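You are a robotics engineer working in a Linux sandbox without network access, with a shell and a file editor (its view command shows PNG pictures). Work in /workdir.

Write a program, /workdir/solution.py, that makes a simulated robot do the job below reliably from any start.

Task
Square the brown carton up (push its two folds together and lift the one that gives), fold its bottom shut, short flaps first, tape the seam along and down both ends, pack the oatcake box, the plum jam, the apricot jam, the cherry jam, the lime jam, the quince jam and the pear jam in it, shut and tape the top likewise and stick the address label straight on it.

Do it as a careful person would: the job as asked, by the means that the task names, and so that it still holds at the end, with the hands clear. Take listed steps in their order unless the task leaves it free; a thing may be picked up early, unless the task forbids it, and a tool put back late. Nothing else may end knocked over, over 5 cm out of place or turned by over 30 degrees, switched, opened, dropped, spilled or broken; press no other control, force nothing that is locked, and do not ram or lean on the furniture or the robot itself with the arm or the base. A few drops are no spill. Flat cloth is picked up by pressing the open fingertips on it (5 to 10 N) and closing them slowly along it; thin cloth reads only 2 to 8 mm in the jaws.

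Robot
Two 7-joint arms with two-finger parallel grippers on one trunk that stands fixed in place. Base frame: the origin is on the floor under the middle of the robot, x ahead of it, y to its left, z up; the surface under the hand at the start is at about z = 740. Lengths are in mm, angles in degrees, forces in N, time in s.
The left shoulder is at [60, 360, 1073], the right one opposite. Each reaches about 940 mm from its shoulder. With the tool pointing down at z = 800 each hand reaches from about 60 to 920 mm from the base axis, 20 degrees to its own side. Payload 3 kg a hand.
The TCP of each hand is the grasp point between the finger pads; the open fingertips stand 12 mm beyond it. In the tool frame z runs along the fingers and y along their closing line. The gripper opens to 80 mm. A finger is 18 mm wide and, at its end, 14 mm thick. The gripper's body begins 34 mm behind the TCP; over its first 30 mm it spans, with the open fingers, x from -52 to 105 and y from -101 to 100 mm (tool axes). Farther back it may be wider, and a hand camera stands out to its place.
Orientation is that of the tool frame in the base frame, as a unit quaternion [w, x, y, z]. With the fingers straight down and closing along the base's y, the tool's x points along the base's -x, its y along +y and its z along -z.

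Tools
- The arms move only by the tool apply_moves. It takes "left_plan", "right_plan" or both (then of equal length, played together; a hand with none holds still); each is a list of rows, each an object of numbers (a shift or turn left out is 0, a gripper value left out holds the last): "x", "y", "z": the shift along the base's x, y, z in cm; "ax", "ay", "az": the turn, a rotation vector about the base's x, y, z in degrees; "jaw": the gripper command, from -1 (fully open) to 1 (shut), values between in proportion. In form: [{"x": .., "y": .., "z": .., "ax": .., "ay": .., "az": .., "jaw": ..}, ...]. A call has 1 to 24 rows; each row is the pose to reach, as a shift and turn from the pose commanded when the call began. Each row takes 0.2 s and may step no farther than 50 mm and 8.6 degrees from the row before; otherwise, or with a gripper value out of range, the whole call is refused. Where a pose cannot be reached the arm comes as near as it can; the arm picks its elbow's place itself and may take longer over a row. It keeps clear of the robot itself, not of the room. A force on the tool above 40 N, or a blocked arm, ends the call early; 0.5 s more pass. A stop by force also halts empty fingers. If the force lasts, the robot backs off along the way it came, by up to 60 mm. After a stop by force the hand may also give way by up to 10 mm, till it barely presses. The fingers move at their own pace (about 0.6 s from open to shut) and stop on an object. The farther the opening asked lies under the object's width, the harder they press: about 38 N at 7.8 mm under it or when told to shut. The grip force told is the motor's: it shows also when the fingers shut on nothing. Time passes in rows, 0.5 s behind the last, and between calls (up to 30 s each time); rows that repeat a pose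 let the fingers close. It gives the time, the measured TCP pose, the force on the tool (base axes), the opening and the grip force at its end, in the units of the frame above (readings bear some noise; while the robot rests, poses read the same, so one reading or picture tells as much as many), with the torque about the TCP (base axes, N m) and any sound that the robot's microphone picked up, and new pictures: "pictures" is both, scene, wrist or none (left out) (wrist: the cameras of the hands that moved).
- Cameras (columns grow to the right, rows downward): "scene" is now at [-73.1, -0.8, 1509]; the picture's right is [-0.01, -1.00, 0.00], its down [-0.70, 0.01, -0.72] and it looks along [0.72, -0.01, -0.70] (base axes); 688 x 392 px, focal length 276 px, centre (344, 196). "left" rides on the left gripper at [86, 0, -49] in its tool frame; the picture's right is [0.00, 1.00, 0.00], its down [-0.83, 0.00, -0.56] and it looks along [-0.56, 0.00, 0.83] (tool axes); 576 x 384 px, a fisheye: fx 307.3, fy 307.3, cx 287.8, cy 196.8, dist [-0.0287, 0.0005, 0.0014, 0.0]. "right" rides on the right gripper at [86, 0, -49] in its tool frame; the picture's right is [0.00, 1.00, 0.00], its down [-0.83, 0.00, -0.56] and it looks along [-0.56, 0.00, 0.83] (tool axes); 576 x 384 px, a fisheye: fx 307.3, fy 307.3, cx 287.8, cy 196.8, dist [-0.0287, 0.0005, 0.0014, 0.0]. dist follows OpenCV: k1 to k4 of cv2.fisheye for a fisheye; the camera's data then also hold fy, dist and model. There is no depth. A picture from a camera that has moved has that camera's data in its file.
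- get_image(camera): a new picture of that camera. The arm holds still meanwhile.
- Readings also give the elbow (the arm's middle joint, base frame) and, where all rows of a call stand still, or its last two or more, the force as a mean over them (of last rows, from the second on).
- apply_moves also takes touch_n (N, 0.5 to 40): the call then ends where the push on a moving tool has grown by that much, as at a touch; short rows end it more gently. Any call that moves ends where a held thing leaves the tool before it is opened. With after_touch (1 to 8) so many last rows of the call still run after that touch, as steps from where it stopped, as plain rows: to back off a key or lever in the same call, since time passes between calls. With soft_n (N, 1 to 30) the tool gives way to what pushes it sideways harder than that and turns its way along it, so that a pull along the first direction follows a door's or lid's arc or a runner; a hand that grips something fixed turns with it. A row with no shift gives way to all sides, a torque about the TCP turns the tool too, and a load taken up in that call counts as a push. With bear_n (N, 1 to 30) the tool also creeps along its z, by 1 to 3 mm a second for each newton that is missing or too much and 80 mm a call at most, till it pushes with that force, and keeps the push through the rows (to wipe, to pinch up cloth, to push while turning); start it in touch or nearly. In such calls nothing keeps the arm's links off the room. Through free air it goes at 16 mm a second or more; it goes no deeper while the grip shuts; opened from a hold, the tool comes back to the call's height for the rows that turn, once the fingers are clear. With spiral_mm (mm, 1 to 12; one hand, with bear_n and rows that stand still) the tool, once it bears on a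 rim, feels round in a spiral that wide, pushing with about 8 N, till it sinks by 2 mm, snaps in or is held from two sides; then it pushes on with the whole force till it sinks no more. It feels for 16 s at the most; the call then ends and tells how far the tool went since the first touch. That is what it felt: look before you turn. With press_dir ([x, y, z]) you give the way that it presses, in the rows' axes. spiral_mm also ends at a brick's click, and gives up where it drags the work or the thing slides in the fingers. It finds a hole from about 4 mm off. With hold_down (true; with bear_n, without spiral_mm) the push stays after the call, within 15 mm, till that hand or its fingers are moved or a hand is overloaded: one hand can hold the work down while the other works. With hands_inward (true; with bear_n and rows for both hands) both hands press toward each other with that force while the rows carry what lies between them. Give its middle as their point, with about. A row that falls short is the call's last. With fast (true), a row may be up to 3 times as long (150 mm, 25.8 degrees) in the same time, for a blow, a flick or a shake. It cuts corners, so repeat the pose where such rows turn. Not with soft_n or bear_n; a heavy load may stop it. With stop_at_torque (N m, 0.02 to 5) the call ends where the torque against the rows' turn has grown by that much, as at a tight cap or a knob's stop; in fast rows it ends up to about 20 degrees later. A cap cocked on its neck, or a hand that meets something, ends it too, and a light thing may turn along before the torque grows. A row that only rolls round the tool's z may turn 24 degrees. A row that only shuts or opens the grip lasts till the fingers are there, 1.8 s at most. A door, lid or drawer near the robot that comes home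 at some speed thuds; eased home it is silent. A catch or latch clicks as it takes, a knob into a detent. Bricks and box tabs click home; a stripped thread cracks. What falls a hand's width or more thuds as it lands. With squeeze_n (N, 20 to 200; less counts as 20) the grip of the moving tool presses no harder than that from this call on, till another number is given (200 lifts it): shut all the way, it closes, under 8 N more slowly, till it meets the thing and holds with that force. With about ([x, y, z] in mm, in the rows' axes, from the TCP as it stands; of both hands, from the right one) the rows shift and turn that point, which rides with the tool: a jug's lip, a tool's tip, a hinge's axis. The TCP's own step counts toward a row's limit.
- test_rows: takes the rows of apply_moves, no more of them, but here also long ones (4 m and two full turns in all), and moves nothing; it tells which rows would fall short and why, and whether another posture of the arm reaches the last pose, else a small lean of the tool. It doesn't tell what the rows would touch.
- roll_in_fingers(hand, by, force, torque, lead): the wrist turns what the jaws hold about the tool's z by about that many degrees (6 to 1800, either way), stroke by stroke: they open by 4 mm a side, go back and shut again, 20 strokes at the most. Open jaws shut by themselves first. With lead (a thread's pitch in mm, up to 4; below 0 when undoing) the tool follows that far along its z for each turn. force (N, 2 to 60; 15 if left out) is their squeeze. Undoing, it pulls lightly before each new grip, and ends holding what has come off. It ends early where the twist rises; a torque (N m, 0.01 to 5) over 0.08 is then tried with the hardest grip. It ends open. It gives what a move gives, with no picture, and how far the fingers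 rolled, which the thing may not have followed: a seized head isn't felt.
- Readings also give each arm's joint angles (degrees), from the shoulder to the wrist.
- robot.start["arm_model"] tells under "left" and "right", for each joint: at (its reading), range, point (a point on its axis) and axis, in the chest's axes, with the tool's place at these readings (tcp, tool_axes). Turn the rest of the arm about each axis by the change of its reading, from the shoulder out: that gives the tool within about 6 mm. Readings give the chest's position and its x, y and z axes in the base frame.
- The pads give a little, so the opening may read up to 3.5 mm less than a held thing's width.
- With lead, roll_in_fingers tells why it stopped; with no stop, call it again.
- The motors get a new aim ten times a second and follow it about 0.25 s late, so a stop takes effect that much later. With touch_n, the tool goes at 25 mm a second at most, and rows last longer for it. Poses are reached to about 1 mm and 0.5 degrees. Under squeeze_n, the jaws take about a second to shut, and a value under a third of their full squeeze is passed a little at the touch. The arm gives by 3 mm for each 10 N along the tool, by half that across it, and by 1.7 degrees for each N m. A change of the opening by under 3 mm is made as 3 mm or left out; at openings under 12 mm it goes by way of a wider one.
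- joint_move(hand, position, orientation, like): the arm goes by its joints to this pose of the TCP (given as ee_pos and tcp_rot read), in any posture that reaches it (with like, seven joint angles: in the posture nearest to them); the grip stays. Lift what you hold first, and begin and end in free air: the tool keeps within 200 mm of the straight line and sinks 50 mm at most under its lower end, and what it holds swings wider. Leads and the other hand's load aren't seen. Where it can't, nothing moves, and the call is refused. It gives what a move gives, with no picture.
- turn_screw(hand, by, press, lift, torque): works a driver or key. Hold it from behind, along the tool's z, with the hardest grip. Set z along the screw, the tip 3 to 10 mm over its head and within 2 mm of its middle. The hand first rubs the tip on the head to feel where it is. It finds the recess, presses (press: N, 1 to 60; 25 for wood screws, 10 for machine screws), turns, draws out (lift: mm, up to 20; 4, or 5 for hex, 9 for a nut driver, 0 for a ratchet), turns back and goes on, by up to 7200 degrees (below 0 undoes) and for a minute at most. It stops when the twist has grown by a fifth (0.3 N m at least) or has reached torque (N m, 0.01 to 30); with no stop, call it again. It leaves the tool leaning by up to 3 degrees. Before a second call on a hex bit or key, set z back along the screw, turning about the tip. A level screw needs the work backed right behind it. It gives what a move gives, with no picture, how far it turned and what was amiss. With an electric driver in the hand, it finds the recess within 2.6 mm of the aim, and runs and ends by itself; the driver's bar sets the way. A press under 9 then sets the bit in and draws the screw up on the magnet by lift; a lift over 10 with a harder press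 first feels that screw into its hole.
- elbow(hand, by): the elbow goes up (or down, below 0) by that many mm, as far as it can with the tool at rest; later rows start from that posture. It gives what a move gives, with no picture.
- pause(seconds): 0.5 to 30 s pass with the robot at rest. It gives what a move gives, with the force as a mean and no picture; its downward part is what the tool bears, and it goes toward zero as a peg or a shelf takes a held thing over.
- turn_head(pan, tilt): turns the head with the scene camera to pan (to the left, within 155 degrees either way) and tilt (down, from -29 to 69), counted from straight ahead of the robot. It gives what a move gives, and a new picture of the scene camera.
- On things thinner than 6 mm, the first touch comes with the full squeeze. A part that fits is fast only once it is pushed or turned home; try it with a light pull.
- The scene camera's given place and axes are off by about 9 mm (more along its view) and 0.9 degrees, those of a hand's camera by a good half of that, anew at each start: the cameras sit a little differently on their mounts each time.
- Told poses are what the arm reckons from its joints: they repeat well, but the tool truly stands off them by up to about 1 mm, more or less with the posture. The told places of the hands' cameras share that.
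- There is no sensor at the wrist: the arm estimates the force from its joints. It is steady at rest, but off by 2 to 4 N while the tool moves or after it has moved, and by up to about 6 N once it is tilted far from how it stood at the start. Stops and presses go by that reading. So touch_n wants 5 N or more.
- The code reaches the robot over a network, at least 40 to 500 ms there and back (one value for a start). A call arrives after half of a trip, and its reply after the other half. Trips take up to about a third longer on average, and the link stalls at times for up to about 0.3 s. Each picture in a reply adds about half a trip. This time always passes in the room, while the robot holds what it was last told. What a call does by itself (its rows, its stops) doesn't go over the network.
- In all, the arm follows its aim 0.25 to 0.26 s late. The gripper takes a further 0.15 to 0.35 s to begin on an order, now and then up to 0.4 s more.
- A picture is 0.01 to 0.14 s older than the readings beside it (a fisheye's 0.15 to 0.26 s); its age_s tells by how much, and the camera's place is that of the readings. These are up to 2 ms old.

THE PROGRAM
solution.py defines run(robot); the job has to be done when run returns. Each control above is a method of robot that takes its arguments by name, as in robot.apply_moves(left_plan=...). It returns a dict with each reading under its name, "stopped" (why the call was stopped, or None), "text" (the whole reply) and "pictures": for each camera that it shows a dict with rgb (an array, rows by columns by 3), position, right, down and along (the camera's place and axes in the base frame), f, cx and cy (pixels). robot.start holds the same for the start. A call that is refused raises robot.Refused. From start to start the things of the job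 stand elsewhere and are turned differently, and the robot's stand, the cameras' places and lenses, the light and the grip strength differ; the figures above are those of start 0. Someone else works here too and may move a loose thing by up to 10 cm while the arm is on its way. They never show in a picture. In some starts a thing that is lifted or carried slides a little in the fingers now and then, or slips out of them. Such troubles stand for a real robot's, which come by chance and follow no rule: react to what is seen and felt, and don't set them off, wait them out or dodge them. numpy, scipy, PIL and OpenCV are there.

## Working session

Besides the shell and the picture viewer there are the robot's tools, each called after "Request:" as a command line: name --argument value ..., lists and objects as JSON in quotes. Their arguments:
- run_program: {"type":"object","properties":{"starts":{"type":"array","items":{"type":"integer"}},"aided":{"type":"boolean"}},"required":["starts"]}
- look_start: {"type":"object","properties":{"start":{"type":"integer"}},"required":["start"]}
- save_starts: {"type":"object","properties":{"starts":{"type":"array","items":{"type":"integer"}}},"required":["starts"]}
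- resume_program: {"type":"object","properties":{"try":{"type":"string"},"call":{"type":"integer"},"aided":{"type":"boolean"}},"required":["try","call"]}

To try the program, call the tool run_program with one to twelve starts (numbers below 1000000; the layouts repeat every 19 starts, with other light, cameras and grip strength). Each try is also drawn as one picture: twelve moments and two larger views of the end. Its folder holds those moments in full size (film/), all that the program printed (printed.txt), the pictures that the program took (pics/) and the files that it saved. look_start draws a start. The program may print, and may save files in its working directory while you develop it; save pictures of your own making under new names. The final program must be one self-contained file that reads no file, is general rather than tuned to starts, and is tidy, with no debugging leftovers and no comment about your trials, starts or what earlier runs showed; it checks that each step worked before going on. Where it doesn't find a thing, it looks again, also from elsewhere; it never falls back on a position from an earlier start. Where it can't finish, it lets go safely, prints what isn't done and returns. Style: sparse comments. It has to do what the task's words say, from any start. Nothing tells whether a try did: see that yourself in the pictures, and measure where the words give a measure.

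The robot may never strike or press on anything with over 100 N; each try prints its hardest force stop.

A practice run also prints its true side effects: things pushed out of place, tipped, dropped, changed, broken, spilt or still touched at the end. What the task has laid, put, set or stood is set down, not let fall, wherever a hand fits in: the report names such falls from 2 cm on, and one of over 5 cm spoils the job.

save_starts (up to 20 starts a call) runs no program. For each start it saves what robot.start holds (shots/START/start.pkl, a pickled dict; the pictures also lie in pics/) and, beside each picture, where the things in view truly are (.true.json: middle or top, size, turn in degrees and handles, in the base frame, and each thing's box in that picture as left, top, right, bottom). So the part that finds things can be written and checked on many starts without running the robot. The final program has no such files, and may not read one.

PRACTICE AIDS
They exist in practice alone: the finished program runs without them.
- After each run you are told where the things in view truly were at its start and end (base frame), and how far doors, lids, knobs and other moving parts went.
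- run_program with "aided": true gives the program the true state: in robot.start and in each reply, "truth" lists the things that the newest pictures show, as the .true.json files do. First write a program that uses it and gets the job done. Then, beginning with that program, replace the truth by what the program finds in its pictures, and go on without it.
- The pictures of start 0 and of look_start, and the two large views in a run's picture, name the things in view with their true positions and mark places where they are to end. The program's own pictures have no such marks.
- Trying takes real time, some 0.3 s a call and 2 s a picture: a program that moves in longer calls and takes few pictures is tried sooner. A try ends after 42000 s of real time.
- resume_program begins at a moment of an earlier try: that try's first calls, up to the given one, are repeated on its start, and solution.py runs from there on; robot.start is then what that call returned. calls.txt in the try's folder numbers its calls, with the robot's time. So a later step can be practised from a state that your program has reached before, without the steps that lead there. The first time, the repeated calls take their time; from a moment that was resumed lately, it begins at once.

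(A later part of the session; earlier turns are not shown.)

```bash
cd /workdir; cat src/p5_carton.py
```

```text
# ---------------------------------------------------------------- seeing the carton

def lying(angles):
    """The panels of the carton on its side, its end walls at an angle to the table."""
    dy, dz = 170 * cos(angles[0]), 170 * sin(angles[0])
    ring = [(120 + dy / 2, 0), (dy / 2 - 120, 0), (-120 - dy / 2, dz + 6), (120 - dy / 2, dz + 6)]
    ring = [(y + 3 * np.sign(y), z + TABLE) for y, z in ring]
    return np.array([[(-134, *a), (134, *a), (134, *b), (-134, *b)] for a, b in zip(ring, np.roll(ring, 1, 0))])


def upright(rim):
    """The panels of the standing carton, by the angles of its left, right, far and near flap."""
    def panels(angles):
        found = [[(-LONG, -SHORT, TABLE + 8), (LONG, -SHORT, TABLE + 8), (LONG, SHORT, TABLE + 8), (-LONG, SHORT, TABLE + 8)]]
        for out, half, width, z, angle in zip(np.array([(0, 1, 0), (0, -1, 0), (1, 0, 0), (-1, 0, 0)]),
                                              (SHORT, SHORT, LONG, LONG), (LONG, LONG, SHORT, SHORT),
                                              (rim, rim, rim + LONG_RIM, rim + LONG_RIM), angles):
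            across, hinge = np.cross(UP, out), out * half + UP * z
            foot, wall = out * (half + 2) + UP * TABLE, across * (width + 2)
            tip, flap = hinge + FLAP * (UP * cos(angle) - out * sin(angle)), across * (width - 3)
            found += [[foot - wall, foot + wall, hinge + 2 * out + wall, hinge + 2 * out - wall],
                      [hinge - flap, hinge + flap, tip + flap, tip - flap]]
        return np.array(found)
    return panels


TOP_UP, BOTTOM_UP = upright(RIM), upright(HIGH_RIM)


def bounds(panels):
    return [(0, 0, *abs(part[..., :2]).max((0, 1)), 0, part[..., 2].max()) for part in np.array_split(panels, 2)]


class Likeness:
    """Scores how well panels cover what is brown in a picture, and how well their borders lie on its edges."""

    def __init__(self, view, around, cell, spare, blur, edges):
        pixels = view.project(around)
        low = np.maximum(pixels.min(0) - spare, 0)
        high = np.maximum(low + 30, np.minimum(pixels.max(0) + spare, view.clear.shape[::-1]))
        grid = np.dstack(np.meshgrid(np.arange(low[0], high[0], cell), np.arange(low[1], high[1], cell)))
        self.shape, self.eye = grid.shape[:2], view.position
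        self.rays = np.float32(view.rays(grid).reshape(-1, 3).T)
        clear = sample(view.clear, grid)
        brown, light = (sample(cv2.GaussianBlur(f, (0, 0), blur), grid) for f in (view.field('brown'), view.colours[..., 2]))
        self.cover = (2 * brown - 1) * clear * ramp(light, -2.2, -1.4)
        changes = [abs(np.diff(light, axis=axis)) / .25 + abs(np.diff(brown, axis=axis)) / .5 for axis in (0, 1)]
        self.borders = [(np.tanh(c) - .3) * np.delete(clear, 0, axis) for axis, c in enumerate(changes) if edges]

    def labels(self, panels):
        """The number of the nearest panel in each direction, 0 for none."""
        corner = panels[:, 0]
        inverse = np.linalg.inv(np.stack([panels[:, 1] - corner, panels[:, 3] - corner, corner - self.eye], 2))
        labels, nearest = np.zeros(self.rays.shape[1], np.uint8), np.zeros(self.rays.shape[1], np.float32)
        for k, (a, b, nearness) in enumerate(np.float32(inverse) @ self.rays, 1):
            hit = (np.minimum(a, b) > 0) & (np.maximum(np.maximum(a, b), nearest) < nearness)
            labels[hit], nearest[hit] = k, nearness[hit]
        return labels.reshape(self.shape)

    def score(self, panels):
        labels = self.labels(panels)
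        return self.cover[labels > 0].sum() + sum(b[np.diff(labels, axis=axis) > 0].sum() for axis, b in enumerate(self.borders))

    def match(self, panels):
        """From -1 to 1: how brown the panels are, less how brown the band round them is."""
        inside = np.uint8(self.labels(panels) > 0)
        band = cv2.dilate(inside, np.ones((17, 17))) - inside
        return (self.cover[inside > 0].sum() / (inside.sum() + 1) - self.cover[band > 0].sum() / (band.sum() + 1)) / 2


def fit_carton(views, frame, shape, angles, choices=()):
    """The carton's frame and the angles of its shape, each out of some choices, and how well that matches."""
    def panels(x):
        return frame.moved(*x[:3]).points(shape(x[3:]))

    def best(options):
        return max(options, key=lambda x: sum(scorer.score(panels(x)) for scorer in scorers))

    def climb(x, steps):
        for _ in range(12):
            before = x
            for step in steps:
                x = best([x, x + step, x - step])
            if x is before:
                break
        return x

    x = vec(0, 0, 0, *angles)
    steps = np.diag(vec(1, 1, .4, *[1.5] * len(angles)))[:None if len(choices) else 3]
    for size in 12, 4, 1.5:
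        scorers = [Likeness(view, panels(x).reshape(-1, 3), 3, 70, 1, True) for view in views]
        for i in range(3, len(steps)):
            x = best([x] + [np.r_[x[:i], a, x[i + 1:]] for a in choices])
        x = climb(x, size * steps)
    scorers = [Likeness(view, panels(x).reshape(-1, 3), 1.5, 18, 4, False) for view in views]
    for size in 1.2, .4:
        x = climb(x, size * steps[:3])
    return frame.moved(*x[:3]), list(x[3:]), min(scorer.match(panels(x)) for scorer in scorers)


def lies_flat_at(views, frame):
    """Whether there is card under all four corners."""
    return all(sample(view.field('brown'), view.project(frame.points(np.array([[(x, y, TABLE + 6) for x in (-122, 122)]])))).min() > .5
               for view, y in zip(views, (192, -192)))


def tape_gaps(views, frame, top):
    """How many of some spots along the seam and down both ends are no more orange than the card beside them."""
    gaps = 0
    for view, side in zip(views, (1, -1)):
        spots = [(side * y, top) for y in (10, 35, 60, 85, 110)] + [(side * (SHORT + 2), top - z) for z in (10, 22, 34)]
        P = frame.points(np.array([[(x, y, z) for x in (-10, 0, 10, -50, -42, 42, 50)] for y, z in spots]))
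        blueness = sample(view.colours[..., 1], view.project(P))
        gaps += int((np.median(blueness[:, 3:], 1) - np.median(blueness[:, :3], 1) < .1).sum())
    return gaps
```

```bash
cd /workdir; cat src/p3_pilot.py
```

```text
# ---------------------------------------------------------------- routes

BODY = np.array([(i * x, y, z) for x, half, z in ((20, 103, -35), (30, 96, -78), (24, 103, -112))
                 for i in (-1, 1) for y in np.linspace(-half, half, 7)]
                + [(x, y, z) for x, z in ((-52, -40), (45, -55), (73, -51), (101, -56), (108, -85), (-45, -160), (45, -160))
                   for y in (-24, 0, 24)] + [(-35, -72, -128), (-72, -35, -128), (-52, -52, -150)])
AMPLE = 20
EASY_POSTURE = vec(0, 0, 0, 125, 0, 60, 0)
Way = namedtuple('Way', 'margin plain top entry arc postures')


def hand_points(opening):
    fingers = [(x, side * (opening / 2 + t), z) for side in (-1, 1) for x in (-9, 9)
               for t, z in ((0, 12), (14, 12), (0, -12), (20, -12), (26, -30))]
    return np.r_[BODY, fingers]


def raised(waypoint, z):
    return (vec(*waypoint[0][:2], max(z, waypoint[0][2])), *waypoint[1:])


def densify(path):
    return [path[0]] + [row[0] for row in subdivide([path], 50, 10)]


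class Pilot(Bot):
    """Finds ways through free air, and postures that keep the arms off the room."""

    def __init__(self, robot):
        super().__init__(robot)
        chest = vec(*robot.start['chest position'])
        self.arms = {h: Arm(robot.start['arm_model'][h], chest) for h in SIDES}
        self.table, self.half_width = BASE, 600
        self.things = []
        self.home = {h: vec(560, side * 300, 1080) for h, side in SIDES.items()}
        self.load = {h: np.zeros((0, 3)) for h in SIDES}

    def gap(self, P, skip=None):
        """How far points are from the side walls and from all things but one."""
        return np.min([self.half_width + 15 - abs(self.table.local(P)[..., 1])]
                      + [thing.gap(P) for thing in self.things if thing is not skip], 0)

    def room(self, hand, p, R, opening=80, skip=None):
        """How far a hand and its load stay from walls and things at these poses."""
        P = p[..., None, :] + np.r_[hand_points(opening), self.load[hand]] @ R.swapaxes(-1, -2)
        return self.gap(P, skip).min(-1)

    def room_along(self, hand, path, **options):
        return self.room(hand, np.array([w[0] for w in path]), np.array([w[1] for w in path]), **options).min()

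    def margin(self, hand, q):
        P, radii = self.arms[hand].links(q)
        gap = np.minimum(self.gap(P), P[..., 2] - TABLE) - radii
        trunk = np.hypot(P[..., 0], P[..., 1]).min(1) - 190
        return np.minimum(np.minimum(gap.min(1), trunk), 3 * self.arms[hand].slack(q))

    def trace(self, hand, q, path):
        """Follows a path from many postures at once. Gives the last postures and the least margins."""
        least = np.inf
        for w in path:
            q, miss = self.arms[hand].follow(q, *w[:2])
            least = np.minimum(least, self.margin(hand, q) - 20 * np.maximum(miss - 1, 0))
        return q, least

    def postures(self, hand, p, R):
        arm = self.arms[hand]
        share = np.random.default_rng(0).uniform(.15, .85, (160, 7))
        q, miss = arm.follow(arm.low + (arm.high - arm.low) * share, p, R, rounds=25)
        return q[(miss < .5) & (self.margin(hand, q) > 0)]

    def apart(self, hand, p, R):
        """How far a hand and its load stay from the other arm at these poses."""
        other = LEFT if hand == RIGHT else RIGHT
        balls, radii = self.arms[other].links(self.joints(other)[None])
        tcp, axes = self.pose(other)
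        balls, radii = np.r_[balls[0], tcp + BODY[::3] @ axes.T], np.r_[radii, [25] * len(BODY[::3])]
        P = p[..., None, :] + np.r_[BODY[::2], self.load[hand]] @ R.swapaxes(-1, -2)
        return (np.linalg.norm(P[..., None, :] - balls, axis=-1) - radii).min((-1, -2))

    def flight(self, hand, start, goal, spare):
        """Poses from over start to over goal, as low as they pass all things with room to spare."""
        def lowest(start, goal):
            for z in min(start[0][2], goal[0][2]) + np.arange(0, 500, 20):
                poses = [raised(start, z)] + swing(hand, raised(start, z), raised(goal, z))
                P = np.array([p + np.r_[hand_points(80), self.load[hand]] @ R.T for p, R, *_ in poses])
                if min([P[..., 2].min() - JAR_TOP] + [thing.gap(P).min() for thing in self.things]) > spare:
                    break
            return poses[:-1] + [raised(goal, z)]

        return lowest(lowest(start, start)[0], lowest(goal, goal)[0])

    def plan(self, hand, path, like=None):
        """A way to a path's start, at some height over things."""
        ways = []
        for spare in 18, 70:
            ways.append(self.way_along(hand, self.flight(hand, self.aim[hand], path[0], spare), path, like))
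            if ways[-1].margin > 12:
                break
        return max(ways, key=lambda way: way.margin)

    def way_along(self, hand, flight, path, like):
        """Goes straight if the arm can do the whole path after that,
        else along an arc or by the joints into a better posture. Plain is the margin without the joints' move."""
        top, entry = flight[0], flight[-1]
        onward = densify([entry] + path)
        q, _ = self.trace(hand, self.joints(hand)[None], densify([self.aim[hand], top]))

        def judge(flight):
            there, margin = self.trace(hand, q, flight)
            after = self.trace(hand, there, onward)[1][0]
            return (min(margin[0], self.room_along(hand, flight) + 2), there,
                    after if like is None or norm(there - like) < 120 else min(after, 0))

        during, _, after = judge(flight)
        straight = Way(min(during, after), min(during, after), top, entry, [], [])
        Q = self.postures(hand, *entry[:2]) if straight.margin < AMPLE else []
        if not len(Q):
            return straight
        between = q + (Q - q) * np.linspace(0, 1, 15)[1:, None, None]
        margins = self.trace(hand, Q, onward)[1]
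        for joints, middle in zip(between[:-1], sin(np.linspace(0, 180, 15)[1:])):
            p, R, _, _ = self.arms[hand].forward(joints)
            stray = middle * abs(Q - q)[:, :3].max(1) / 4
            margins = np.min([margins, self.margin(hand, joints) - stray, self.room(hand, p, R) - 5,
                              self.apart(hand, p, R), p[:, 2] - min(top[0][2], entry[0][2]) + 75], 0)
        merit = (np.minimum(margins, 2 * AMPLE) - .25 * np.maximum(abs(Q[:, [0, 2]]) - 70, 0).sum(1)
                 - .08 * np.linalg.norm(Q - (q if like is None else like), axis=1))
        if like is not None:
            merit[np.linalg.norm(Q - like, axis=1) > 120] -= 100
        best = np.argsort(-merit)[:5]
        if margins[best[0]] < straight.margin + 3:
            return straight
        arc = densify([top] + list(zip(*self.arms[hand].forward(between[:, best[0]])[:2])))
        during, there, after = judge(arc)
        if during < 5 or norm(there - Q[best[0]]) > 120:
            return straight._replace(margin=margins[best[0]], postures=Q[best])
        return Way(margins[best[0]], after, top, entry, arc, Q[best] if after < min(AMPLE, margins[best[0]] - 5) else [])

    def travel(self, paths, frame=BASE, like=None, detour=False):
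        """Brings each hand to the start of its path, in a posture that can do the rest."""
        paths = {h: [frame.pose(*w) for w in path] for h, path in paths.items()}
        for _ in range(3):
            ways = {h: self.set_out(h, path, like, detour) for h, path in paths.items()}
            self.glide({h: way.top for h, way in ways.items() if not way.arc and not len(way.postures)})
            self.play({h: [(*w, *way.entry[2:]) for w in swing(h, self.aim[h], way.entry)] + paths[h][:1]
                       for h, way in ways.items()}, step=47, degrees=8)
            paths = {h: path for h, path in paths.items() if self.margin_along(h, path) < min(8, ways[h].margin - 8)}
            if not paths:
                return
        require(all(self.margin_along(h, path) > -8 for h, path in paths.items()), 'the arm takes no safe posture', NoWay)

    def set_out(self, hand, path, like, detour):
        """Chooses a way, and changes the arm's posture if that asks for it."""
        way = self.plan(hand, path, like)
        if way.margin < 0 or not self.change_posture(hand, way):
            if not detour:
                self.draw_back(hand)
                way = self.plan(hand, path, like)
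            require(way.margin > min(0, self.margin_along(hand, [])) - 5
                    and (self.change_posture(hand, way) or self.change_posture_here(hand, way)), 'no safe way for the arm', NoWay)
        return way

    def margin_along(self, hand, path):
        return self.trace(hand, self.joints(hand)[None], densify([self.aim[hand]] + path))[1][0]

    def draw_back(self, hand):
        """Takes a hand up into free air, and unwinds its arm."""
        self.travel({hand: [(self.home[hand], DOWN)]}, detour=True)
        if norm(self.joints(hand) - EASY_POSTURE) > 90:
            with suppress(self.robot.Refused):
                self.reposture(hand, *self.aim[hand], EASY_POSTURE)

    def glide(self, goals):
        if any(norm(w[0] - self.aim[h][0]) > 3 for h, w in goals.items()):
            self.play({h: [w] for h, w in goals.items()})

    def change_posture(self, hand, way):
        """A long move by the joints may sink, so after an arc the hand first rises."""
        if way.arc:
            self.play({hand: way.arc})
        if not len(way.postures):
            return True
        far = way.arc and norm(self.joints(hand) - way.postures[0]) > 50
        goal = raised(way.entry, min(way.entry[0][2] + 80, 1100)) if far else way.entry
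        self.play({hand: [goal if way.arc else way.top]})
        for like in way.postures:
            try:
                with suppress(self.robot.Refused):
                    self.reposture(hand, *goal[:2], like)
                    return True
            except Stopped:
                return False
        return way.plain > 3

    def change_posture_here(self, hand, way):
        """Takes a posture from which a straight flight ends in one that the way asks for."""
        for like, margin in zip(*self.trace(hand, way.postures, swing(hand, way.entry, self.aim[hand]))):
            if margin > 0:
                with suppress(self.robot.Refused):
                    self.reposture(hand, *self.aim[hand], like)
                    return True
        return False

    def mind_elbow(self, hand, path, frame):
        """Raises the elbow if it would swing into the room along a path."""
        if self.margin_along(hand, [frame.pose(*w) for w in path]) < AMPLE:
            self.state = self.robot.elbow(hand=hand, by=80)
```

```bash
cd /workdir; cat src/p4_moves.py; cat src/p1_core.py
```

```text
# ---------------------------------------------------------------- manoeuvres, in the carton's frame
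# Its seam runs along y. A manoeuvre gives one hand's legs, each a list of waypoints.

LONG, SHORT, FLAP = 87, 122, 85              # hinges from the middle; a flap's length
RIM, HIGH_RIM = TABLE + 99, TABLE + 183      # the short flaps' hinges: top up, bottom up
LONG_RIM, LID = 4, 6                         # the long flaps' hinges and their top, over that


def lengthwise(side, lean):
    return Rx(-side * lean) @ DOWN


def crosswise(side, lean):
    return Rx(-side * lean) @ Rz(-side * 90) @ DOWN


def level(side, roll, dip):
    return Ry(-roll) @ tool((0, -side * cos(dip), -sin(dip)), (0, 0, 1))


def by_point(place, R, point, *opening):
    """The waypoint that brings a point of the tool to a place."""
    return (vec(*place) - R @ point, R, *opening)


def offset(waypoint, *shift):
    return (waypoint[0] + shift, *waypoint[1:])


def on_flap(hinge, way, angle, reach, R, opening, finger=0):
    """A fingertip behind a flap that has folded by an angle toward a way."""
    along, behind = way * sin(angle) + UP * cos(angle), UP * sin(angle) - way * cos(angle)
    lead = np.clip(-8 * behind @ R, -1, 1)
    point = vec(9 * lead[0], finger * (opening / 2 + 7) + 7 * lead[1], 12)
    return by_point(hinge + along * reach + 2 * behind, R, point, opening)


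def opening_legs(side, first, slide, sunk=10):
    """Pushes the two folds together and lifts the right one, from the angle at which the walls stand.
    On the way the hands slide the carton by (x, y, yaw)."""
    def left(angle, push):
        lean = np.interp(angle, (16, 30, 50, 80), (-8, 10, 10, 33))
        depth = np.interp(lean, (-8, 10), (6, 0))
        y = 205 - 110 * (1 - cos(angle)) + 3 * sin(angle) - push
        return by_point((0, y, TABLE + 1 + 18 * sin(max(lean, 10)) + depth * .8), crosswise(1, lean), (-9, 0, 12 - depth), 48)

    def right(angle, push):
        lean = np.interp(angle, (40, 88), (0, -40))
        depth = np.interp(angle, (0, 40, 50, 88), (7, 4, 8, 10))
        y = -35 - 110 * (1 - cos(angle)) - 170 * cos(angle) - 4 * sin(angle) + push
        z = TABLE + np.interp(angle, (0, 5, 40, 50), (11, 5, -1, 3)) + 170 * sin(angle)
        return by_point((0, y, z), crosswise(-1, lean), (-9.5, 0, 12 - depth), 48)

    def at(angle, push=None):
        push = np.interp(angle, (8, 16, 40, 50), (14, 9, 5, 2)) if push is None else push
        return offset((left if side > 0 else right)(angle, push), 0, 25 * (1 - cos(first)), 0)

    def slid(waypoints, share=1):
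        return [Frame(*vec(*slide) * share).pose(*w) for w in waypoints]

    def beyond(angle, y, z):
        return offset(top[-1], 0, 170 * (cos(102) - cos(angle)) + y, 170 * (sin(angle) - sin(102)) + z)

    beside = at(first, -14)
    top = [offset(at(88), 0, y * (side < 0), z * (side < 0)) for y, z in ((12, 0), (26, -2))]
    lift = [slid([at(a)], ramp(a, 30, 88))[0] for a in (5, 8, 12, 16, 22, 30, 40, 50, 60, 70, 80, 88) if a > first]
    if side > 0:
        clear = [offset(top[-1], 0, y, z) for y, z in ((45, 4), (90, 60), (90, 150))]
        rest = clear, clear[-1:], clear[-1:], clear[-1:]
    else:
        rest = (top[-1:], [beyond(a, 0, -sunk - 8 * ramp(a, 102, 120)) for a in range(105, 121, 5)],
                [beyond(a, 0, -sunk - 8) for a in range(125, 141, 5)],
                [beyond(a, -14, 4) for a in range(130, 94, -5)] + [beyond(95, -74, 64)])
    return ([offset(beside, 0, 0, 110), offset(beside, 0, 0, 50)], [offset(beside, 0, 0, 20), beside, at(first)],
            lift + slid(top), *map(slid, rest))


def clasp(side, frame, z, roll, dip, half=115):
    """A hand's fingertips on the carton's end wall."""
    edge = 9 * np.sign(dip)
    return frame.pose(*by_point(vec(0, side * half, z) + Ry(-roll) @ vec(0, 0, edge), level(side, roll, dip), (edge, 0, 12), 72))


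def tumbling_legs(side, start, goal, low, high, rolls, dips, carry):
    """Clasps the carton by its ends, turns it about its length and sets it down at the goal."""
    def at(share, z, half=115):
        frame = Frame(*(start.origin + (goal.origin - start.origin) * share)[:2], start.yaw + (goal.yaw - start.yaw) * share)
        return clasp(side, frame, z, np.interp(share, (0, 1), rolls), np.interp(share, np.linspace(0, 1, len(dips)), dips), half)

    return ([at(0, low + 150, 155), at(0, low + 80, 152)], [at(0, low + 20, 150), at(0, low, 140)],
            [at(0, low, 128), at(0, low, 118)],
            [at(share, carry) for share in np.linspace(0, 1, 13)] + [at(1, high + 8)], [at(1, high), at(1, high, 132)],
            [at(1, high + 20, 150), at(1, high + 150, 158)])


def crease_short_legs(side, rim, first):
    """Folds a short flap in and past level, from the angle at which it stands."""
    R, hinge, way = lengthwise(side, 12), vec(10, side * SHORT, rim), vec(0, -side, 0)
    fold = [on_flap(hinge, way, a, np.interp(a, (0, 45, 90, 135), (58, 52, 36, 28)), R, 80, -side) for a in range(0, 106, 7)]
    lead = [offset(fold[0], 0, side * (FLAP * sin(-a) + min(5, -a / 4)), FLAP * (cos(a) - 1)) for a in np.arange(first, 0, 8)]
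    start = (lead + fold)[0]
    return ([offset(start, 0, side * 30, 130), offset(start, 0, side * 15, 0)], lead + fold,
            fold[-2:-9:-2] + [offset(fold[-8], 0, side * 40, 110)])


def tuck_legs(side, rim):
    """One finger keeps a short flap down while the other draws a long flap over it."""
    end, sunk = -side, 8 if rim == RIM else 10

    def at(y, z, roll, opening):
        R = level(side, end * roll, 20)
        point = (-9, -end * np.sign(R[0, 1]) * (opening / 2 + 14), 12)
        return by_point((end * 29, side * y, rim + z), R, point, opening)

    def astride(angle):
        reach, roll = 58 - .22 * angle, angle
        for _ in range(4):
            out = 2 + 11.5 * abs(sin(angle - roll))
            d = vec(LONG - 29 - reach * sin(angle) + out * cos(angle), 8 + reach * cos(angle) + out * sin(angle))
            span = np.sqrt(d @ d - 11.5 ** 2)
            roll = bearing(d) - bearing((span, 11.5))
        return at(95, -sunk, roll, span - 14)

    pinch = [at(95, -max(9, sunk), roll, 80) for roll in (18, 22, 26, 30, 34)]
    for angle in (0, 5, 10, 15, 20, 25, 30, 35, 40, 46, 52, 58, 64, 70, 76):
        pinch += [(*pinch[-1][:2], astride(angle)[2]), astride(angle)]
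    ease = [offset(w, 0, 0, 1.5 * i) for i, w in enumerate(pinch[-6:-19:-2], 1)]
    return ([at(165, 170, 15, 80), at(160, 32, 15, 80)],
            [at(140, 32, 15, 80), at(97, 30, 15, 80), at(96, 0, 15, 80), at(95, -10, 15, 80)], pinch, ease,
            [offset(ease[-1], 0, 0, 17), offset(ease[-1], 0, side * 45, 22)], [offset(ease[-1], 0, side * 70, 120)])


def crease_long_legs(side, rim, flap):
    end = -side * flap
    R, hinge = crosswise(side, 28), vec(end * LONG, side * 6, rim + LONG_RIM)
    fold = [on_flap(hinge, vec(-end, 0, 0), a, 62, R, 50, -end * np.sign(R[0, 1])) for a in range(5, 91, 5)]
    return ([offset(fold[0], 0, side * 90, 80), offset(fold[0], end * 4, side * 20, 45), offset(fold[0], end * 4, 0, 0)],
            fold, [offset(fold[-1], end * 8, 0, 22), offset(fold[-1], end * 28, 0, 50)],
            [offset(fold[-1], end * 30, side * 20, 80), offset(fold[-1], end * 30, side * 150, 130)])


def hold_legs(side, rim):
    """Both fingers of one hand press the long flaps shut. Then it lets the tape gun pass,
    and steadies the carton on the taped end."""
    top = rim + LID

    def at(angle):
        x, z = LONG - 67 * sin(angle) + 2 * cos(angle), 67 * cos(angle) + 2 * sin(angle)
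        return by_point((0, side * 70, rim + LONG_RIM + z), crosswise(side, 28), (9, 0, 12), min(80, 2 * x))

    shut, R = [at(a) for a in range(45, 91, 5)], crosswise(side, 2)
    stay, over = by_point((25, -side * 45, top), R, (9, 0, 12)), (vec(-35, side * 45, top + 290), R)
    aside = (vec(-45, side * 410, top + 300), R)
    return ([offset(shut[0], 0, 0, 60), offset(shut[0], 0, 0, 8)], shut + [offset(shut[-1], 0, 0, -d) for d in (2, 4)],
            [offset(shut[-1], 0, 0, 8)],
            [(*offset(shut[-1], 0, side * 30, 48)[:2], 80), (vec(-15, side * 270, top + 150), crosswise(side, 20)), aside],
            [over, offset(stay, -25, side * 15, 175)], [offset(stay, 0, 0, 20)], [offset(stay, 0, 0, -4)],
            [offset(stay, -10, side * 8, 120), over], [offset(aside, 0, side * 30, 20)])


def spread_short_legs(side):
    R, hinge = crosswise(side, 8), vec(0, side * SHORT, RIM + 2)
    fold = [on_flap(hinge, vec(0, side, 0), a, np.interp(a, (0, 30, 90), (68, 66, 62)), R, 60) for a in np.linspace(0, 115, 18)]
    return ([offset(fold[0], 0, -side * 12, 110), offset(fold[0], 0, -side * 12, 0)], fold,
            fold[15:6:-2] + [offset(fold[7], 0, 0, 90)])


def spread_long_legs(side):
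    R, hinge = Ry(-10 * (side > 0)) @ crosswise(side, 28), vec(side * LONG, side * 14, RIM + 6)
    fold = [on_flap(hinge, vec(side, 0, 0), a, 68, R, 30, side * np.sign(R[0, 1])) for a in range(0, 46, 5)]
    return ([offset(fold[0], -side * 10, side * 120, 110), offset(fold[0], -side * 10, side * 30, 80),
             offset(fold[0], -side * 10, 0, 0)], fold,
            fold[6::-3] + [offset(fold[0], 0, side * 30, 80), offset(fold[0], 0, side * 160, 130)])


def peeling_legs(hold):
    """In the label's frame: scoops up its free end and, once the fingers have shut, peels it off its stand."""
    legs = [(-95, 90), (-85, 30)], [(-85, 8), (-55, 6), (-46, 12), (-40, 20)], [(-50, 30)], [(-80, 150)]
    return [[(vec(x, 0, LABEL_TOP + z), hold) for x, z in leg] for leg in legs]


def labelling_legs(side, flap, hold):
    """Sets the hanging label's edge on a long flap, lays it down and draws the opened fingers off."""
    legs = [(3, 150), (3, 110)], [(3, 92), (10, 80), (26, 55), (37, 34), (39, 28)], [(48, 24), (76, 24)], [(102, 90)]
    return [[(vec(44 * flap, y, RIM + LID + z), Rz(-90) @ hold, opening) for y, z in leg]
            for leg, opening in zip(legs, (0, 0, 12, 12))]


def pinning_legs(side, flap):
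    """Holds the label down while the other hand comes off its glue."""
    legs = [(170, 130)], [(34, 14)], [(34, -5)], [(34, 14), (170, 130)]
    return [[by_point((44 * flap, side * y, RIM + LID + z), crosswise(side, 28), (9, 0, 12), 30) for y, z in leg] for leg in legs]


ROLLER = vec(183, -31, 0)
GUN_UPRIGHT = tool((1, 0, 0), (0, 0, 1)) @ DOWN.T
GUN_HANGS = UP * 1220


def trimming_legs(side):
    """The tape gun sags in the fingers as it is lifted. The other hand pushes its head back till it hangs plumb."""
    legs = [(140, 190), (140, 30)], [(40, 30)], [(64, 30), (64, 220)]
    return [[(GUN_HANGS + (x, side * y, -135), level(side, 0, 12), 0) for x, y in leg] for leg in legs]


def taping_legs(top, hold, first, last, short=0):
    """Rolls tape up the right wall, along the seam and down the left wall, and cuts it.
    The gun leans along each push, since the fingers bear little twist. A far lean is for a weak grip,
    which gives way, so the roller then keeps moving into the wall."""
    def at(y, z, lean):
        G = Rx(lean) @ GUN_UPRIGHT
        return vec(0, y, top + z) + G @ (vec(short, 0, 0) - ROLLER), G @ hold

    give = ramp(first, 36, 50)
    low = 6 * give - 55
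    legs = ([(-165, 100, 8), (-165, 70, 18)], [(-165, low, first)], [(-142, low, first), (-130 - 2 * give, low, first)],
            [(3 * give - 130, -30, first), (5 * give - 130, 9 * give - 6, first), (-133, 7, first - 6), (-133, 12, 28),
             (-127, 15, 24), (-114, 15, 24), (-108, 12, 20), (-106, 12, 10)],
            [(-22, 12, 8)], [(30, 12.3, -20), (116, 12.3, -35), (118, 11.5, -66)],
            [(y, z, last) for y, z in ((124, 11), (129, 11), (136, 9), (141, 3), (142, -8), (137, -11), (131, -17))],
            [(129, -24, last), (129 - 4 * ramp(last, -66, -75), -57, last)],
            [(130, -57, -36), (170, -57, -45)], [(170, 100, -30), (-120, 120, -10)])
    return [[at(*w) for w in leg] for leg in legs]


"""Squares a flat carton, shuts and tapes its bottom, packs it, shuts and tapes its top, labels it."""
from collections import namedtuple
from contextlib import suppress
from copy import copy
from functools import partial
from itertools import chain, product

import cv2
import numpy as np
from scipy.optimize import least_squares, linear_sum_assignment
from scipy.spatial.transform import Rotation

LEFT, RIGHT = 'left', 'right'
SIDES = {LEFT: 1, RIGHT: -1}
TABLE = 740.0


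class Trouble(Exception):
    """A step did not work."""


class Stopped(Trouble):
    """A move ended early."""


class Slipped(Trouble):
    """What a hand held has left it."""


class NoWay(Trouble):
    """An arm cannot get to a pose safely."""


def require(condition, complaint, trouble=Trouble):
    if not condition:
        raise trouble(complaint)


# ---------------------------------------------------------------- geometry

def vec(*values):
    return np.array(values, float)


def norm(v):
    return float(np.linalg.norm(v))


def unit(v):
    return np.asarray(v, float) / norm(v)


def cos(degrees):
    return np.cos(np.radians(degrees))


def sin(degrees):
    return np.sin(np.radians(degrees))


def bearing(v):
    return float(np.degrees(np.arctan2(v[1], v[0])))


def wrap(angle, period=360, about=0):
    return (angle - about + period / 2) % period - period / 2 + about


def turn(rotvec):
    return Rotation.from_rotvec(np.radians(rotvec)).as_matrix()


def rotvec(R):
    return np.degrees(Rotation.from_matrix(R).as_rotvec())


def Rx(angle):
    return turn(vec(angle, 0, 0))


def Ry(angle):
    return turn(vec(0, angle, 0))


def Rz(angle):
    return turn(vec(0, 0, angle))


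def tool(z, x):
    """The orientation with the fingers along z and the hand's camera on the side of x."""
    z = unit(z)
    x = unit(vec(*x) - z * (z @ x))
    return np.c_[x, np.cross(z, x), z]


DOWN = tool((0, 0, -1), (-1, 0, 0))
UP = vec(0, 0, 1)


class Frame:
    """A place and a turn on the table; heights stay those of the base frame."""

    def __init__(self, x, y, yaw):
        self.x, self.y, self.yaw = float(x), float(y), float(yaw)
        self.origin, self.R = vec(x, y, 0), Rz(yaw)

    def at(self, *p):
        return self.origin + self.R @ vec(*p)

    def points(self, P):
        return self.origin + P @ self.R.T

    def local(self, P):
        return (P - self.origin) @ self.R

    def pose(self, p, R, *more):
        return (self.at(*p), self.R @ R, *more)

    def moved(self, x, y, yaw=0):
        return Frame(*self.at(x, y, 0)[:2], self.yaw + yaw)

    def distance(self, other):
        return norm(self.origin - other.origin)


BASE = Frame(0, 0, 0)


# ---------------------------------------------------------------- arms

class Arm:
    """Kinematics of one arm, for many postures at once."""

    def __init__(self, model, chest):
        self.zero = vec(*model['at'])
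        self.low, self.high = np.array(model['range']).T
        self.points = np.array(model['point']) + chest
        self.axes = np.array([unit(a) for a in model['axis']])
        self.tcp = vec(*model['tcp']) + chest
        self.R = Rotation.from_matrix(np.array(model['tool_axes']).T).as_matrix()

    def forward(self, q):
        R, t = np.tile(np.eye(3), (len(q), 1, 1)), np.zeros((len(q), 3))
        points, axes = [], []
        for point, axis, angle in zip(self.points, self.axes, (q - self.zero).T):
            points.append(R @ point + t)
            axes.append(R @ axis)
            R = R @ turn(angle[:, None] * axis)
            t = points[-1] - R @ point
        return R @ self.tcp + t, R @ self.R, np.stack(points, 1), np.stack(axes, 1)

    def follow(self, q, p, R, rounds=3):
        """Goes to the poses by the least joint motion, as the robot does. Gives joints and miss."""
        for i in range(rounds + 1):
            tcp, now, points, axes = self.forward(q)
            error = np.c_[p - tcp, np.radians(rotvec(R @ now.transpose(0, 2, 1))) * 300]
            if i == rounds:
                return q, np.linalg.norm(error, axis=1)
            Jt = np.radians(np.concatenate([np.cross(axes, tcp[:, None] - points), axes * 300], 2))
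            for _ in range(2):
                step = (Jt @ np.linalg.solve(Jt.transpose(0, 2, 1) @ Jt + .05 * np.eye(6), error[..., None]))[..., 0]
                Jt = Jt * ~((q <= self.low) & (step < 0) | (q >= self.high) & (step > 0))[..., None]
            step *= np.minimum(1, 15 / (abs(step).max(1, keepdims=True) + 1e-9))
            q = np.clip(q + step, self.low, self.high)

    def slack(self, q):
        """Degrees to the nearest joint limit. A stretched elbow counts as one,
        and nearly so does a wound-up shoulder with its axes in line, since it may then wind on."""
        wound = np.maximum(np.maximum(95 - abs(q[:, 0]), abs(q[:, 1]) - 8), 2)
        return np.min([np.minimum(q - self.low, self.high - q).min(1), q[:, 3] - 32, wound], 0)

    def links(self, q):
        """Balls round elbow and wrist: their middles and radii."""
        tcp, R, P, X = self.forward(q)
        bend = P[:, 4] + 384 * X[:, 4] * np.sign(((P[:, 3] - P[:, 4]) * X[:, 4]).sum(1))[:, None]
        return (np.stack([P[:, 2], bend, P[:, 3] + 60 * X[:, 3], P[:, 3] - 60 * X[:, 3],
                          P[:, 4] + 65 * X[:, 5], P[:, 4] - 65 * X[:, 5], tcp - 240 * R[..., 2]], 1),
                vec(75, 75, 72, 72, 60, 60, 58))


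SHOULDERS = {h: vec(60, side * 360, 1073) for h, side in SIDES.items()}


def middle_yaw(hand, p):
    """The hand's yaw in the middle of its last joint's range."""
    return bearing(p - SHOULDERS[hand]) - 45 * SIDES[hand]


def lean_and_yaw(hand, p, R):
    axis = np.cross(-UP, R[:, 2])
    lean = axis / max(norm(axis), 1e-9) * np.degrees(np.arctan2(norm(axis), -R[2, 2]))
    return vec(*lean[:2], wrap(bearing(-(turn(-lean) @ R)[:, 0]), about=middle_yaw(hand, p)))


def swing(hand, start, end):
    """Poses from start to end that turn the wrist the way its last joint can go."""
    a, b = lean_and_yaw(hand, *start[:2]), lean_and_yaw(hand, *end[:2])
    count = int(max(norm(end[0] - start[0]) / 44, norm(b - a) / 7)) + 1
    share = np.arange(1, count + 1)[:, None] / count
    v = a + (b - a) * share
    return list(zip(start[0] + (end[0] - start[0]) * share, turn(v * (1, 1, 0)) @ turn(v * UP) @ DOWN))


def subdivide(paths, step, degrees):
    """Cuts paths of waypoints (position, orientation[, opening]) into short rows that run together."""
    rows, last = [], [path[0] for path in paths]
    for stops in list(zip(*paths))[1:]:
        goals = [(*w, *old[len(w):]) for w, old in zip(stops, last)]
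        moves = [(w[0] - old[0], rotvec(w[1] @ old[1].T)) for w, old in zip(goals, last)]
        count = int(max(max(norm(d) / step, norm(r) / degrees) for d, r in moves)) + 1
        for share in np.arange(1, count + 1) / count:
            rows.append([(old[0] + d * share, turn(r * share) @ old[1], *w[2:])
                         for old, (d, r), w in zip(last, moves, goals)])
        last = goals
    return rows


class Bot:
    """Moves the hands through waypoints."""

    def __init__(self, robot):
        self.robot, self.state = robot, robot.start
        self.aim = {h: self.pose(h) for h in SIDES}
        self.opening = {h: self.width(h) for h in SIDES}

    def pose(self, hand):
        w, x, y, z = self.state[hand + '_tcp_rot']
        return vec(*self.state[hand + '_ee_pos']), Rotation.from_quat([x, y, z, w]).as_matrix()

    def joints(self, hand):
        return vec(*self.state[hand + '_joint angles'])

    def force(self, hand):
        return vec(*self.state[hand + '_contact_force'])

    def width(self, hand):
        return self.state[hand + '_gripper_width']

    def squeeze(self, hand):
        return self.state[hand + '_finger_force']

    def play(self, paths, frame=BASE, step=40, degrees=7, rest=0, **options):
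        """Plays a path for each hand, together, and rests some rows at the end."""
        count = max(map(len, paths.values()))
        rows = subdivide([[(*self.aim[h], self.opening[h])] + [frame.pose(*w) for w in (path + path[-1:] * count)[:count]]
                          for h, path in paths.items()], step, degrees)
        rows += rows[-1:] * rest
        for part in np.array_split(np.arange(len(rows)), -(-len(rows) // 24)):
            self.send(dict(zip(paths, zip(*(rows[i] for i in part)))), options)

    def send(self, rows, options):
        for h in rows:
            p0, R0 = self.aim[h]
            options = {**options, h + '_plan': [
                dict(zip(('x', 'y', 'z', 'ax', 'ay', 'az', 'jaw'),
                         map(float, (*(p - p0) / 10, *rotvec(R @ R0.T), np.clip(1 - w / 40, -1, 1)))))
                for p, R, w in rows[h]]}
        self.state = self.robot.apply_moves(**options)
        short = 'out of reach' in self.state['text']
        for h in rows:
            self.aim[h] = self.pose(h) if self.state['stopped'] or short else rows[h][-1][:2]
            self.opening[h] = rows[h][-1][2]
        self.check_stop()
        if short and max(norm(self.pose(h)[0] - rows[h][-1][0]) for h in rows) > 8:
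            raise Stopped('a pose is out of reach')

    def rest(self):
        """Lets the arms come to rest in free air. A stop leaves their aim unsure; now it is where they stand."""
        self.state = self.robot.pause(seconds=.5)
        self.aim = {h: self.pose(h) for h in SIDES}

    def check_stop(self):
        why = self.state['stopped']
        if why:
            raise Slipped('a thing slipped out of the fingers') if 'left the tool' in why else Stopped(why.split(';')[0])

    def shift(self, shifts, frame=BASE, **options):
        """Moves hands by one or more offsets from where they are aimed."""
        self.play({h: [(self.aim[h][0] + frame.R @ d, self.aim[h][1]) for d in np.atleast_2d(ds)]
                   for h, ds in shifts.items()}, **options)

    def grip(self, hand, opening, **options):
        self.play({hand: [(*self.aim[hand], opening)]}, rest=1, **options)
        return self.width(hand)

    def feel(self, hand, places, newtons=7):
        """Goes slowly to one or more places, and tells whether a touch ended the move."""
        try:
            self.play({hand: [(p, self.aim[hand][1]) for p in np.atleast_2d(places)]}, step=5, touch_n=newtons)
        except Stopped:
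            return True
        return False

    def press(self, hands, push, newtons, stiffness, reach):
        """Creeps along each hand's way till push() reads this force. Gives the distance gone."""
        gone = 0
        for _ in range(6):
            step = np.clip((newtons - push()) / stiffness, max(-4, -reach - gone), min(4, reach - gone))
            if abs(newtons - push()) < max(2, newtons / 7) or abs(step) < .2:
                break
            self.shift({h: way * step for h, way in hands.items()}, step=3, rest=2)
            gone += step
        return gone

    def reposture(self, hand, p, R, like):
        x, y, z, w = Rotation.from_matrix(R).as_quat()
        self.state = self.robot.joint_move(hand=hand, position=[float(v) for v in p], like=[float(v) for v in like],
                                           orientation=[float(v) for v in (w, x, y, z)])
        self.aim[hand] = self.pose(hand)
        self.check_stop()
```

```bash
cd /workdir; for s in 5 43 81; do echo == $s; python3 dev/lg.py 135_start$s | tail -32 | cut -c1-220; done
```

```text
== 5
133 REFIND quince jam False  moved 0.0 err [-0.7  0.7  0. ]
149 CARTON lying 2 guess (598.2, 247.4, 39.3) [0] got (603.5, 252.3, 39.3) [4] 0.81 true (603.5, 255.0, 39.7) [2] [2.0]
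166 CARTON lying 2 guess (598.2, 247.4, 99.3) [0] got (601.4, 235.9, 71.0) [2] 0.8 true (601.5, 237.0, 71.0) [2] [2.0]
182 CARTON lying 2 guess (598.2, 247.4, 131.0) [0] got (606.8, 229.2, 89.7) [2] 0.82 true (484.6, 110.0, -1.1) [2] [2.0]
198 CARTON lying 2 guess (598.2, 247.4, 149.7) [0] got (608.6, 228.3, 103.2) [2] 0.82 true (519.7, 84.0, 12.7) [2] [2.0]
214 CARTON lying 2 guess (598.2, 247.4, 163.2) [0] got (606.9, 233.3, 132.1) [2] 0.83 true (606.5, 234.0, -228.9) [2] [2.0]
230 CARTON lying 2 guess (598.2, 247.4, 192.1) [0] got (614.8, 246.5, 199.3) [4] 0.82 true (616.5, 245.0, -160.3) [2] [2.0]
245 CARTON lying 2 guess (598.2, 247.4, 201.0) [0] got (601.9, 248.0, 202.2) [4] 0.82 true (603.5, 246.0, -157.7) [2] [2.0]
245 STEP 3 squaring the carton wall 502
249 refind plum jam True  moved 0.9 err [-0.  -0.9  0. ]
267 REFIND lime jam False  moved 0.0 err [0.4 0.2 0. ]
267 REFIND quince jam False  moved 0.0 err [-0.7  0.7  0. ]
289 CARTON lying 2 guess (625.2, 307.3, 191.1) [85] got (625.0, 314.3, 190.8) [80] 0.69 true (626.0, 313.5, -169.1) [80] [80.0]
289 STEP 4 standing it bottom up wall 615
302 STEP 5 shutting the bottom wall 658
306 CARTON bottom 2 guess (562.7, 284.1, 21.0) [0, 0, 0, 0] got (563.2, 284.8, 20.1) [-2, 0, -2, 0] 0.74 true (564.5, 285.0, -159.6) [0, 0, 0, 0] [90.0]
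314 CARTON bottom 2 guess (563.2, 284.8, 20.1) [50, 50, -2, 0] got (563.2, 284.8, 20.6) [48, 50, -2, 0] 0.74 true (564.0, 285.5, -159.3) [50, 51, 0, 0] [89.3]
320 shut:1815>perform:1734>play:249 row 13 (right hand): the held thing left the tool
328 CARTON bottom 2 guess (563.2, 284.8, 20.6) [85, 85, 33, 33] got (562.8, 284.7, 17.4) [84, 82, 26, 24] 0.77 true (562.5, 285.0, -162.1) [84, 84, 24, 25] [90.0]
337 CARTON bottom 2 guess (562.8, 284.7, 17.4) [87, 87, 44, 44] got (562.5, 287.0, 18.0) [86, 84, 42, 44] 0.79 true (563.5, 286.5, -162.0) [87, 87, 43, 43] [89.9]
337 STEP 6 taping the bottom wall 754
341 refind tape gun True  moved 0.6 err [ 1.7  0.9 -0.3]
343 MARGIN left 7 align>tumble>begin
357 CARTON bottom 2 guess (562.7, 284.1, 43.0) [87, 87, 44, 44] got (574.4, 291.4, 42.2) [84, 84, 40, 44] 0.71 true (574.5, 293.5, -137.3) [87, 87, 42, 42] [89.9]
375 CARTON bottom 2 guess (562.7, 284.1, 43.0) [87, 87, 44, 44] got (567.2, 288.3, 42.7) [86, 85, 46, 42] 0.73 true (568.0, 288.0, -137.0) [87, 87, 42, 42] [89.9]
391 CARTON bottom 2 guess (623.5, 217.7, 43.0) [87, 87, 44, 44] got (625.4, 218.4, 42.0) [86, 87, 42, 42] 0.71 true (626.0, 218.5, -137.5) [87, 87, 42, 42] [89.9]
395 refind tape gun True  moved 1.9 err [ 0.2 -0.3  0.1]
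407 refind tape gun True  moved 0.7 err [ 0.6  0.1 -0.1]
419 MARGIN right 6 run_tape>handle>get_ready
465 refind tape gun True  moved 0.7 err [ 0.7 -0.2 -0.1]
477 CARTON bottom 2 guess (625.4, 218.4, 42.0) [90, 90, 90, 90] got (628.3, 212.5, 45.8) [68, 90, 90, 90] 0.71 true (628.0, 213.5, -133.8) [90, 90, 90, 90] [89.9]
478 FAIL <lambda>:2007>tape:2106>align:1828>tumble:1780>begin:1720>travel:2218>travel:795>set_out:811>require:36 NoWay('no safe way for the arm')
== 43
137 CARTON lying 2 guess (598.2, 247.4, 39.4) [0] got (601.1, 253.2, 39.5) [4] 0.82 true (600.0, 255.0, 39.9) [2] [2.0]
154 CARTON lying 2 guess (598.2, 247.4, 99.5) [0] got (603.9, 235.5, 75.4) [4] 0.83 true (603.0, 235.0, 74.6) [2] [2.0]
170 CARTON lying 2 guess (598.2, 247.4, 135.4) [0] got (617.7, 227.7, 109.7) [2] 0.82 true (617.0, 228.0, -251.1) [2] [2.0]
186 CARTON lying 2 guess (598.2, 247.4, 169.7) [0] got (625.7, 240.1, 166.9) [4] 0.82 true (625.5, 238.5, -192.7) [2] [2.0]
201 CARTON lying 2 guess (598.2, 247.4, 201.0) [0] got (617.1, 242.8, 198.2) [4] 0.82 true (617.5, 241.0, -161.3) [2] [2.0]
216 CARTON lying 2 guess (598.2, 247.4, 201.0) [0] got (600.8, 247.6, 202.6) [4] 0.82 true (602.0, 246.0, -157.5) [2] [2.0]
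216 STEP 3 squaring the carton wall 461
221 refind apricot jam True  moved 1.2 err [-1.2 -0.1  0. ]
240 REFIND lime jam False  moved 0.0 err [ 2.1 -0.4  0. ]
240 REFIND apricot jam False  moved 0.0 err [-1.2  0.7  0. ]
263 CARTON lying 2 guess (623.9, 307.1, 191.3) [85] got (624.4, 310.6, 190.5) [82] 0.67 true (624.5, 310.5, -168.9) [82] [82.1]
263 STEP 4 standing it bottom up wall 581
276 STEP 5 shutting the bottom wall 626
280 CARTON bottom 2 guess (562.7, 284.1, 21.0) [0, 0, 0, 0] got (564.2, 284.3, 21.0) [0, 0, 0, 0] 0.73 true (563.5, 284.5, -159.0) [0, 0, 0, 0] [89.3]
288 CARTON bottom 2 guess (564.2, 284.3, 21.0) [50, 50, 0, 0] got (563.6, 282.8, 21.0) [50, 48, 0, 0] 0.73 true (563.0, 284.0, -158.9) [50, 52, 0, 0] [89.1]
302 CARTON bottom 2 guess (563.6, 282.8, 21.0) [85, 85, 33, 33] got (567.1, 282.8, 19.5) [84, 84, 34, 32] 0.8 true (565.5, 284.5, -160.1) [86, 86, 33, 33] [89.9]
311 CARTON bottom 2 guess (567.1, 282.8, 19.5) [87, 87, 44, 44] got (566.0, 283.3, 20.1) [86, 87, 44, 44] 0.79 true (565.0, 284.5, -159.9) [87, 87, 44, 44] [89.9]
311 STEP 6 taping the bottom wall 725
315 REFIND tape gun True  moved 0.3 err [ 3.4 -0.4 -0.4]
333 CARTON bottom 2 guess (562.7, 284.1, 43.0) [87, 87, 44, 44] got (577.4, 294.0, 42.0) [86, 86, 44, 44] 0.71 true (576.5, 295.5, -137.3) [87, 87, 44, 44] [89.9]
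349 CARTON bottom 2 guess (562.7, 284.1, 43.0) [87, 87, 44, 44] got (569.9, 288.8, 42.1) [86, 85, 44, 44] 0.73 true (569.5, 288.5, -137.3) [87, 87, 44, 44] [89.9]
367 CARTON bottom 2 guess (623.5, 217.7, 43.0) [87, 87, 44, 44] got (625.8, 218.8, 41.6) [86, 87, 46, 44] 0.71 true (625.5, 218.5, -137.3) [87, 87, 44, 44] [89.9]
371 refind tape gun True  moved 1.7 err [ 2.1  0.5 -0.2]
383 refind tape gun True  moved 0.7 err [ 1.8  0.8 -0.2]
395 MARGIN right -7 run_tape>handle>get_ready
441 refind tape gun True  moved 1.3 err [1.9 0.8 0.2]
453 CARTON bottom 2 guess (625.8, 218.8, 41.6) [90, 90, 90, 90] got (628.7, 213.9, 45.4) [88, 72, -56, 90] 0.59 true (627.0, 213.5, -134.5) [90, 90, 90, 90] [89.9]
459 REFIND tape gun True  moved 0.5 err [2.5 0.6 0.2]
472 REFIND tape gun True  moved 0.3 err [3.  1.5 0.2]
525 refind tape gun True  moved 0.4 err [1.9 0.6 0.1]
537 CARTON bottom 2 guess (628.7, 213.9, 45.4) [90, 90, 90, 90] got (628.6, 206.7, 48.0) [90, 88, 90, 88] 0.7 true (627.5, 206.5, -131.3) [90, 90, 90, 90] [89.9]
540 FAIL <lambda>:2007>tape:2106>align:1828>tumble:1780>begin:1720>travel:2218>travel:795>set_out:811>require:36 NoWay('no safe way for the arm')
== 81
88 STEP 2 turning the flat carton wall 179
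92 refind plum jam True  moved 0.5 err [0.7 0.5 0. ]
107 refind pear jam True  moved 2.7 err [2.1 2.1 0. ]
121 REFIND lime jam False  moved 0.0 err [2.7 0.  0. ]
137 CARTON lying 2 guess (603.7, 245.3, 39.3) [0] got (618.5, 261.6, 35.7) [4] 0.81 true (617.5, 263.5, 35.9) [2] [2.0]
154 CARTON lying 2 guess (603.7, 245.3, 95.7) [0] got (613.6, 241.5, 77.5) [4] 0.82 true (612.0, 241.0, 77.0) [2] [2.0]
170 CARTON lying 2 guess (603.7, 245.3, 137.5) [0] got (598.3, 246.0, 123.7) [4] 0.81 true (596.5, 244.0, -236.7) [2] [2.0]
186 CARTON lying 2 guess (603.7, 245.3, 183.7) [0] got (601.1, 245.5, 191.4) [4] 0.83 true (601.5, 243.0, -168.3) [2] [2.0]
201 CARTON lying 2 guess (603.7, 245.3, 200.6) [0] got (605.7, 244.1, 201.1) [4] 0.82 true (606.0, 242.0, -159.0) [2] [2.0]
201 STEP 3 squaring the carton wall 447
206 refind quince jam True  moved 3.6 err [0.7 0.6 0. ]
230 REFIND lime jam False  moved 0.0 err [2.7 0.  0. ]
230 REFIND quince jam False  moved 0.0 err [-1.6  1.   0. ]
253 CARTON lying 2 guess (629.8, 302.9, 190.6) [85] got (628.8, 308.3, 190.4) [82] 0.69 true (628.0, 307.5, -169.6) [81] [81.0]
253 STEP 4 standing it bottom up wall 589
266 STEP 5 shutting the bottom wall 636
270 CARTON bottom 2 guess (568.4, 282.3, 20.6) [0, 0, 0, 0] got (569.9, 282.4, 20.6) [0, 0, 0, 0] 0.75 true (569.0, 282.0, -159.3) [0, 0, 0, 0] [90.0]
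278 CARTON bottom 2 guess (569.9, 282.4, 20.6) [50, 50, 0, 0] got (569.3, 283.1, 20.8) [50, 48, 0, 0] 0.73 true (568.5, 282.0, -159.1) [50, 51, 0, 0] [89.6]
284 shut:1815>perform:1734>play:249 row 17 (right hand): the held thing left the tool
292 CARTON bottom 2 guess (569.3, 283.1, 20.8) [85, 85, 33, 33] got (569.4, 283.9, 19.2) [84, 84, 31, 33] 0.78 true (569.0, 282.0, -160.8) [85, 85, 31, 31] [89.9]
301 CARTON bottom 2 guess (569.4, 283.9, 19.2) [87, 87, 44, 44] got (569.7, 284.2, 20.2) [85, 84, 44, 44] 0.79 true (569.5, 283.5, -160.1) [87, 87, 43, 43] [89.9]
301 STEP 6 taping the bottom wall 735
305 REFIND tape gun True  moved 0.7 err [ 2.8 -0.2 -0. ]
322 CARTON bottom 2 guess (568.4, 282.3, 42.6) [87, 87, 44, 44] got (578.7, 286.4, 42.1) [86, 86, 42, 42] 0.72 true (577.0, 287.5, -137.8) [87, 87, 43, 43] [89.9]
340 CARTON bottom 2 guess (568.4, 282.3, 42.6) [87, 87, 44, 44] got (577.5, 291.2, 42.1) [84, 86, 42, 42] 0.72 true (578.0, 290.0, -137.7) [87, 87, 42, 43] [89.9]
358 CARTON bottom 2 guess (628.8, 215.4, 42.6) [87, 87, 44, 44] got (633.3, 218.1, 42.2) [87, 87, 44, 42] 0.7 true (632.0, 217.0, -137.7) [87, 87, 42, 42] [89.9]
362 refind tape gun True  moved 0.8 err [ 2.  -0.3  0.4]
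374 refind tape gun True  moved 1.9 err [2.2 0.6 0.2]
386 MARGIN right 8 run_tape>handle>get_ready
432 REFIND tape gun True  moved 1.1 err [2.6 0.7 0.4]
444 CARTON bottom 2 guess (633.3, 218.1, 42.2) [90, 90, 90, 90] got (635.4, 213.1, 46.7) [94, 92, 86, 90] 0.69 true (634.5, 211.5, -134.0) [90, 90, 90, 90] [90.0]
445 FAIL <lambda>:2007>tape:2106>align:1828>tumble:1780>begin:1720>travel:2218>travel:795>set_out:811>require:36 NoWay('no safe way for the arm')
```

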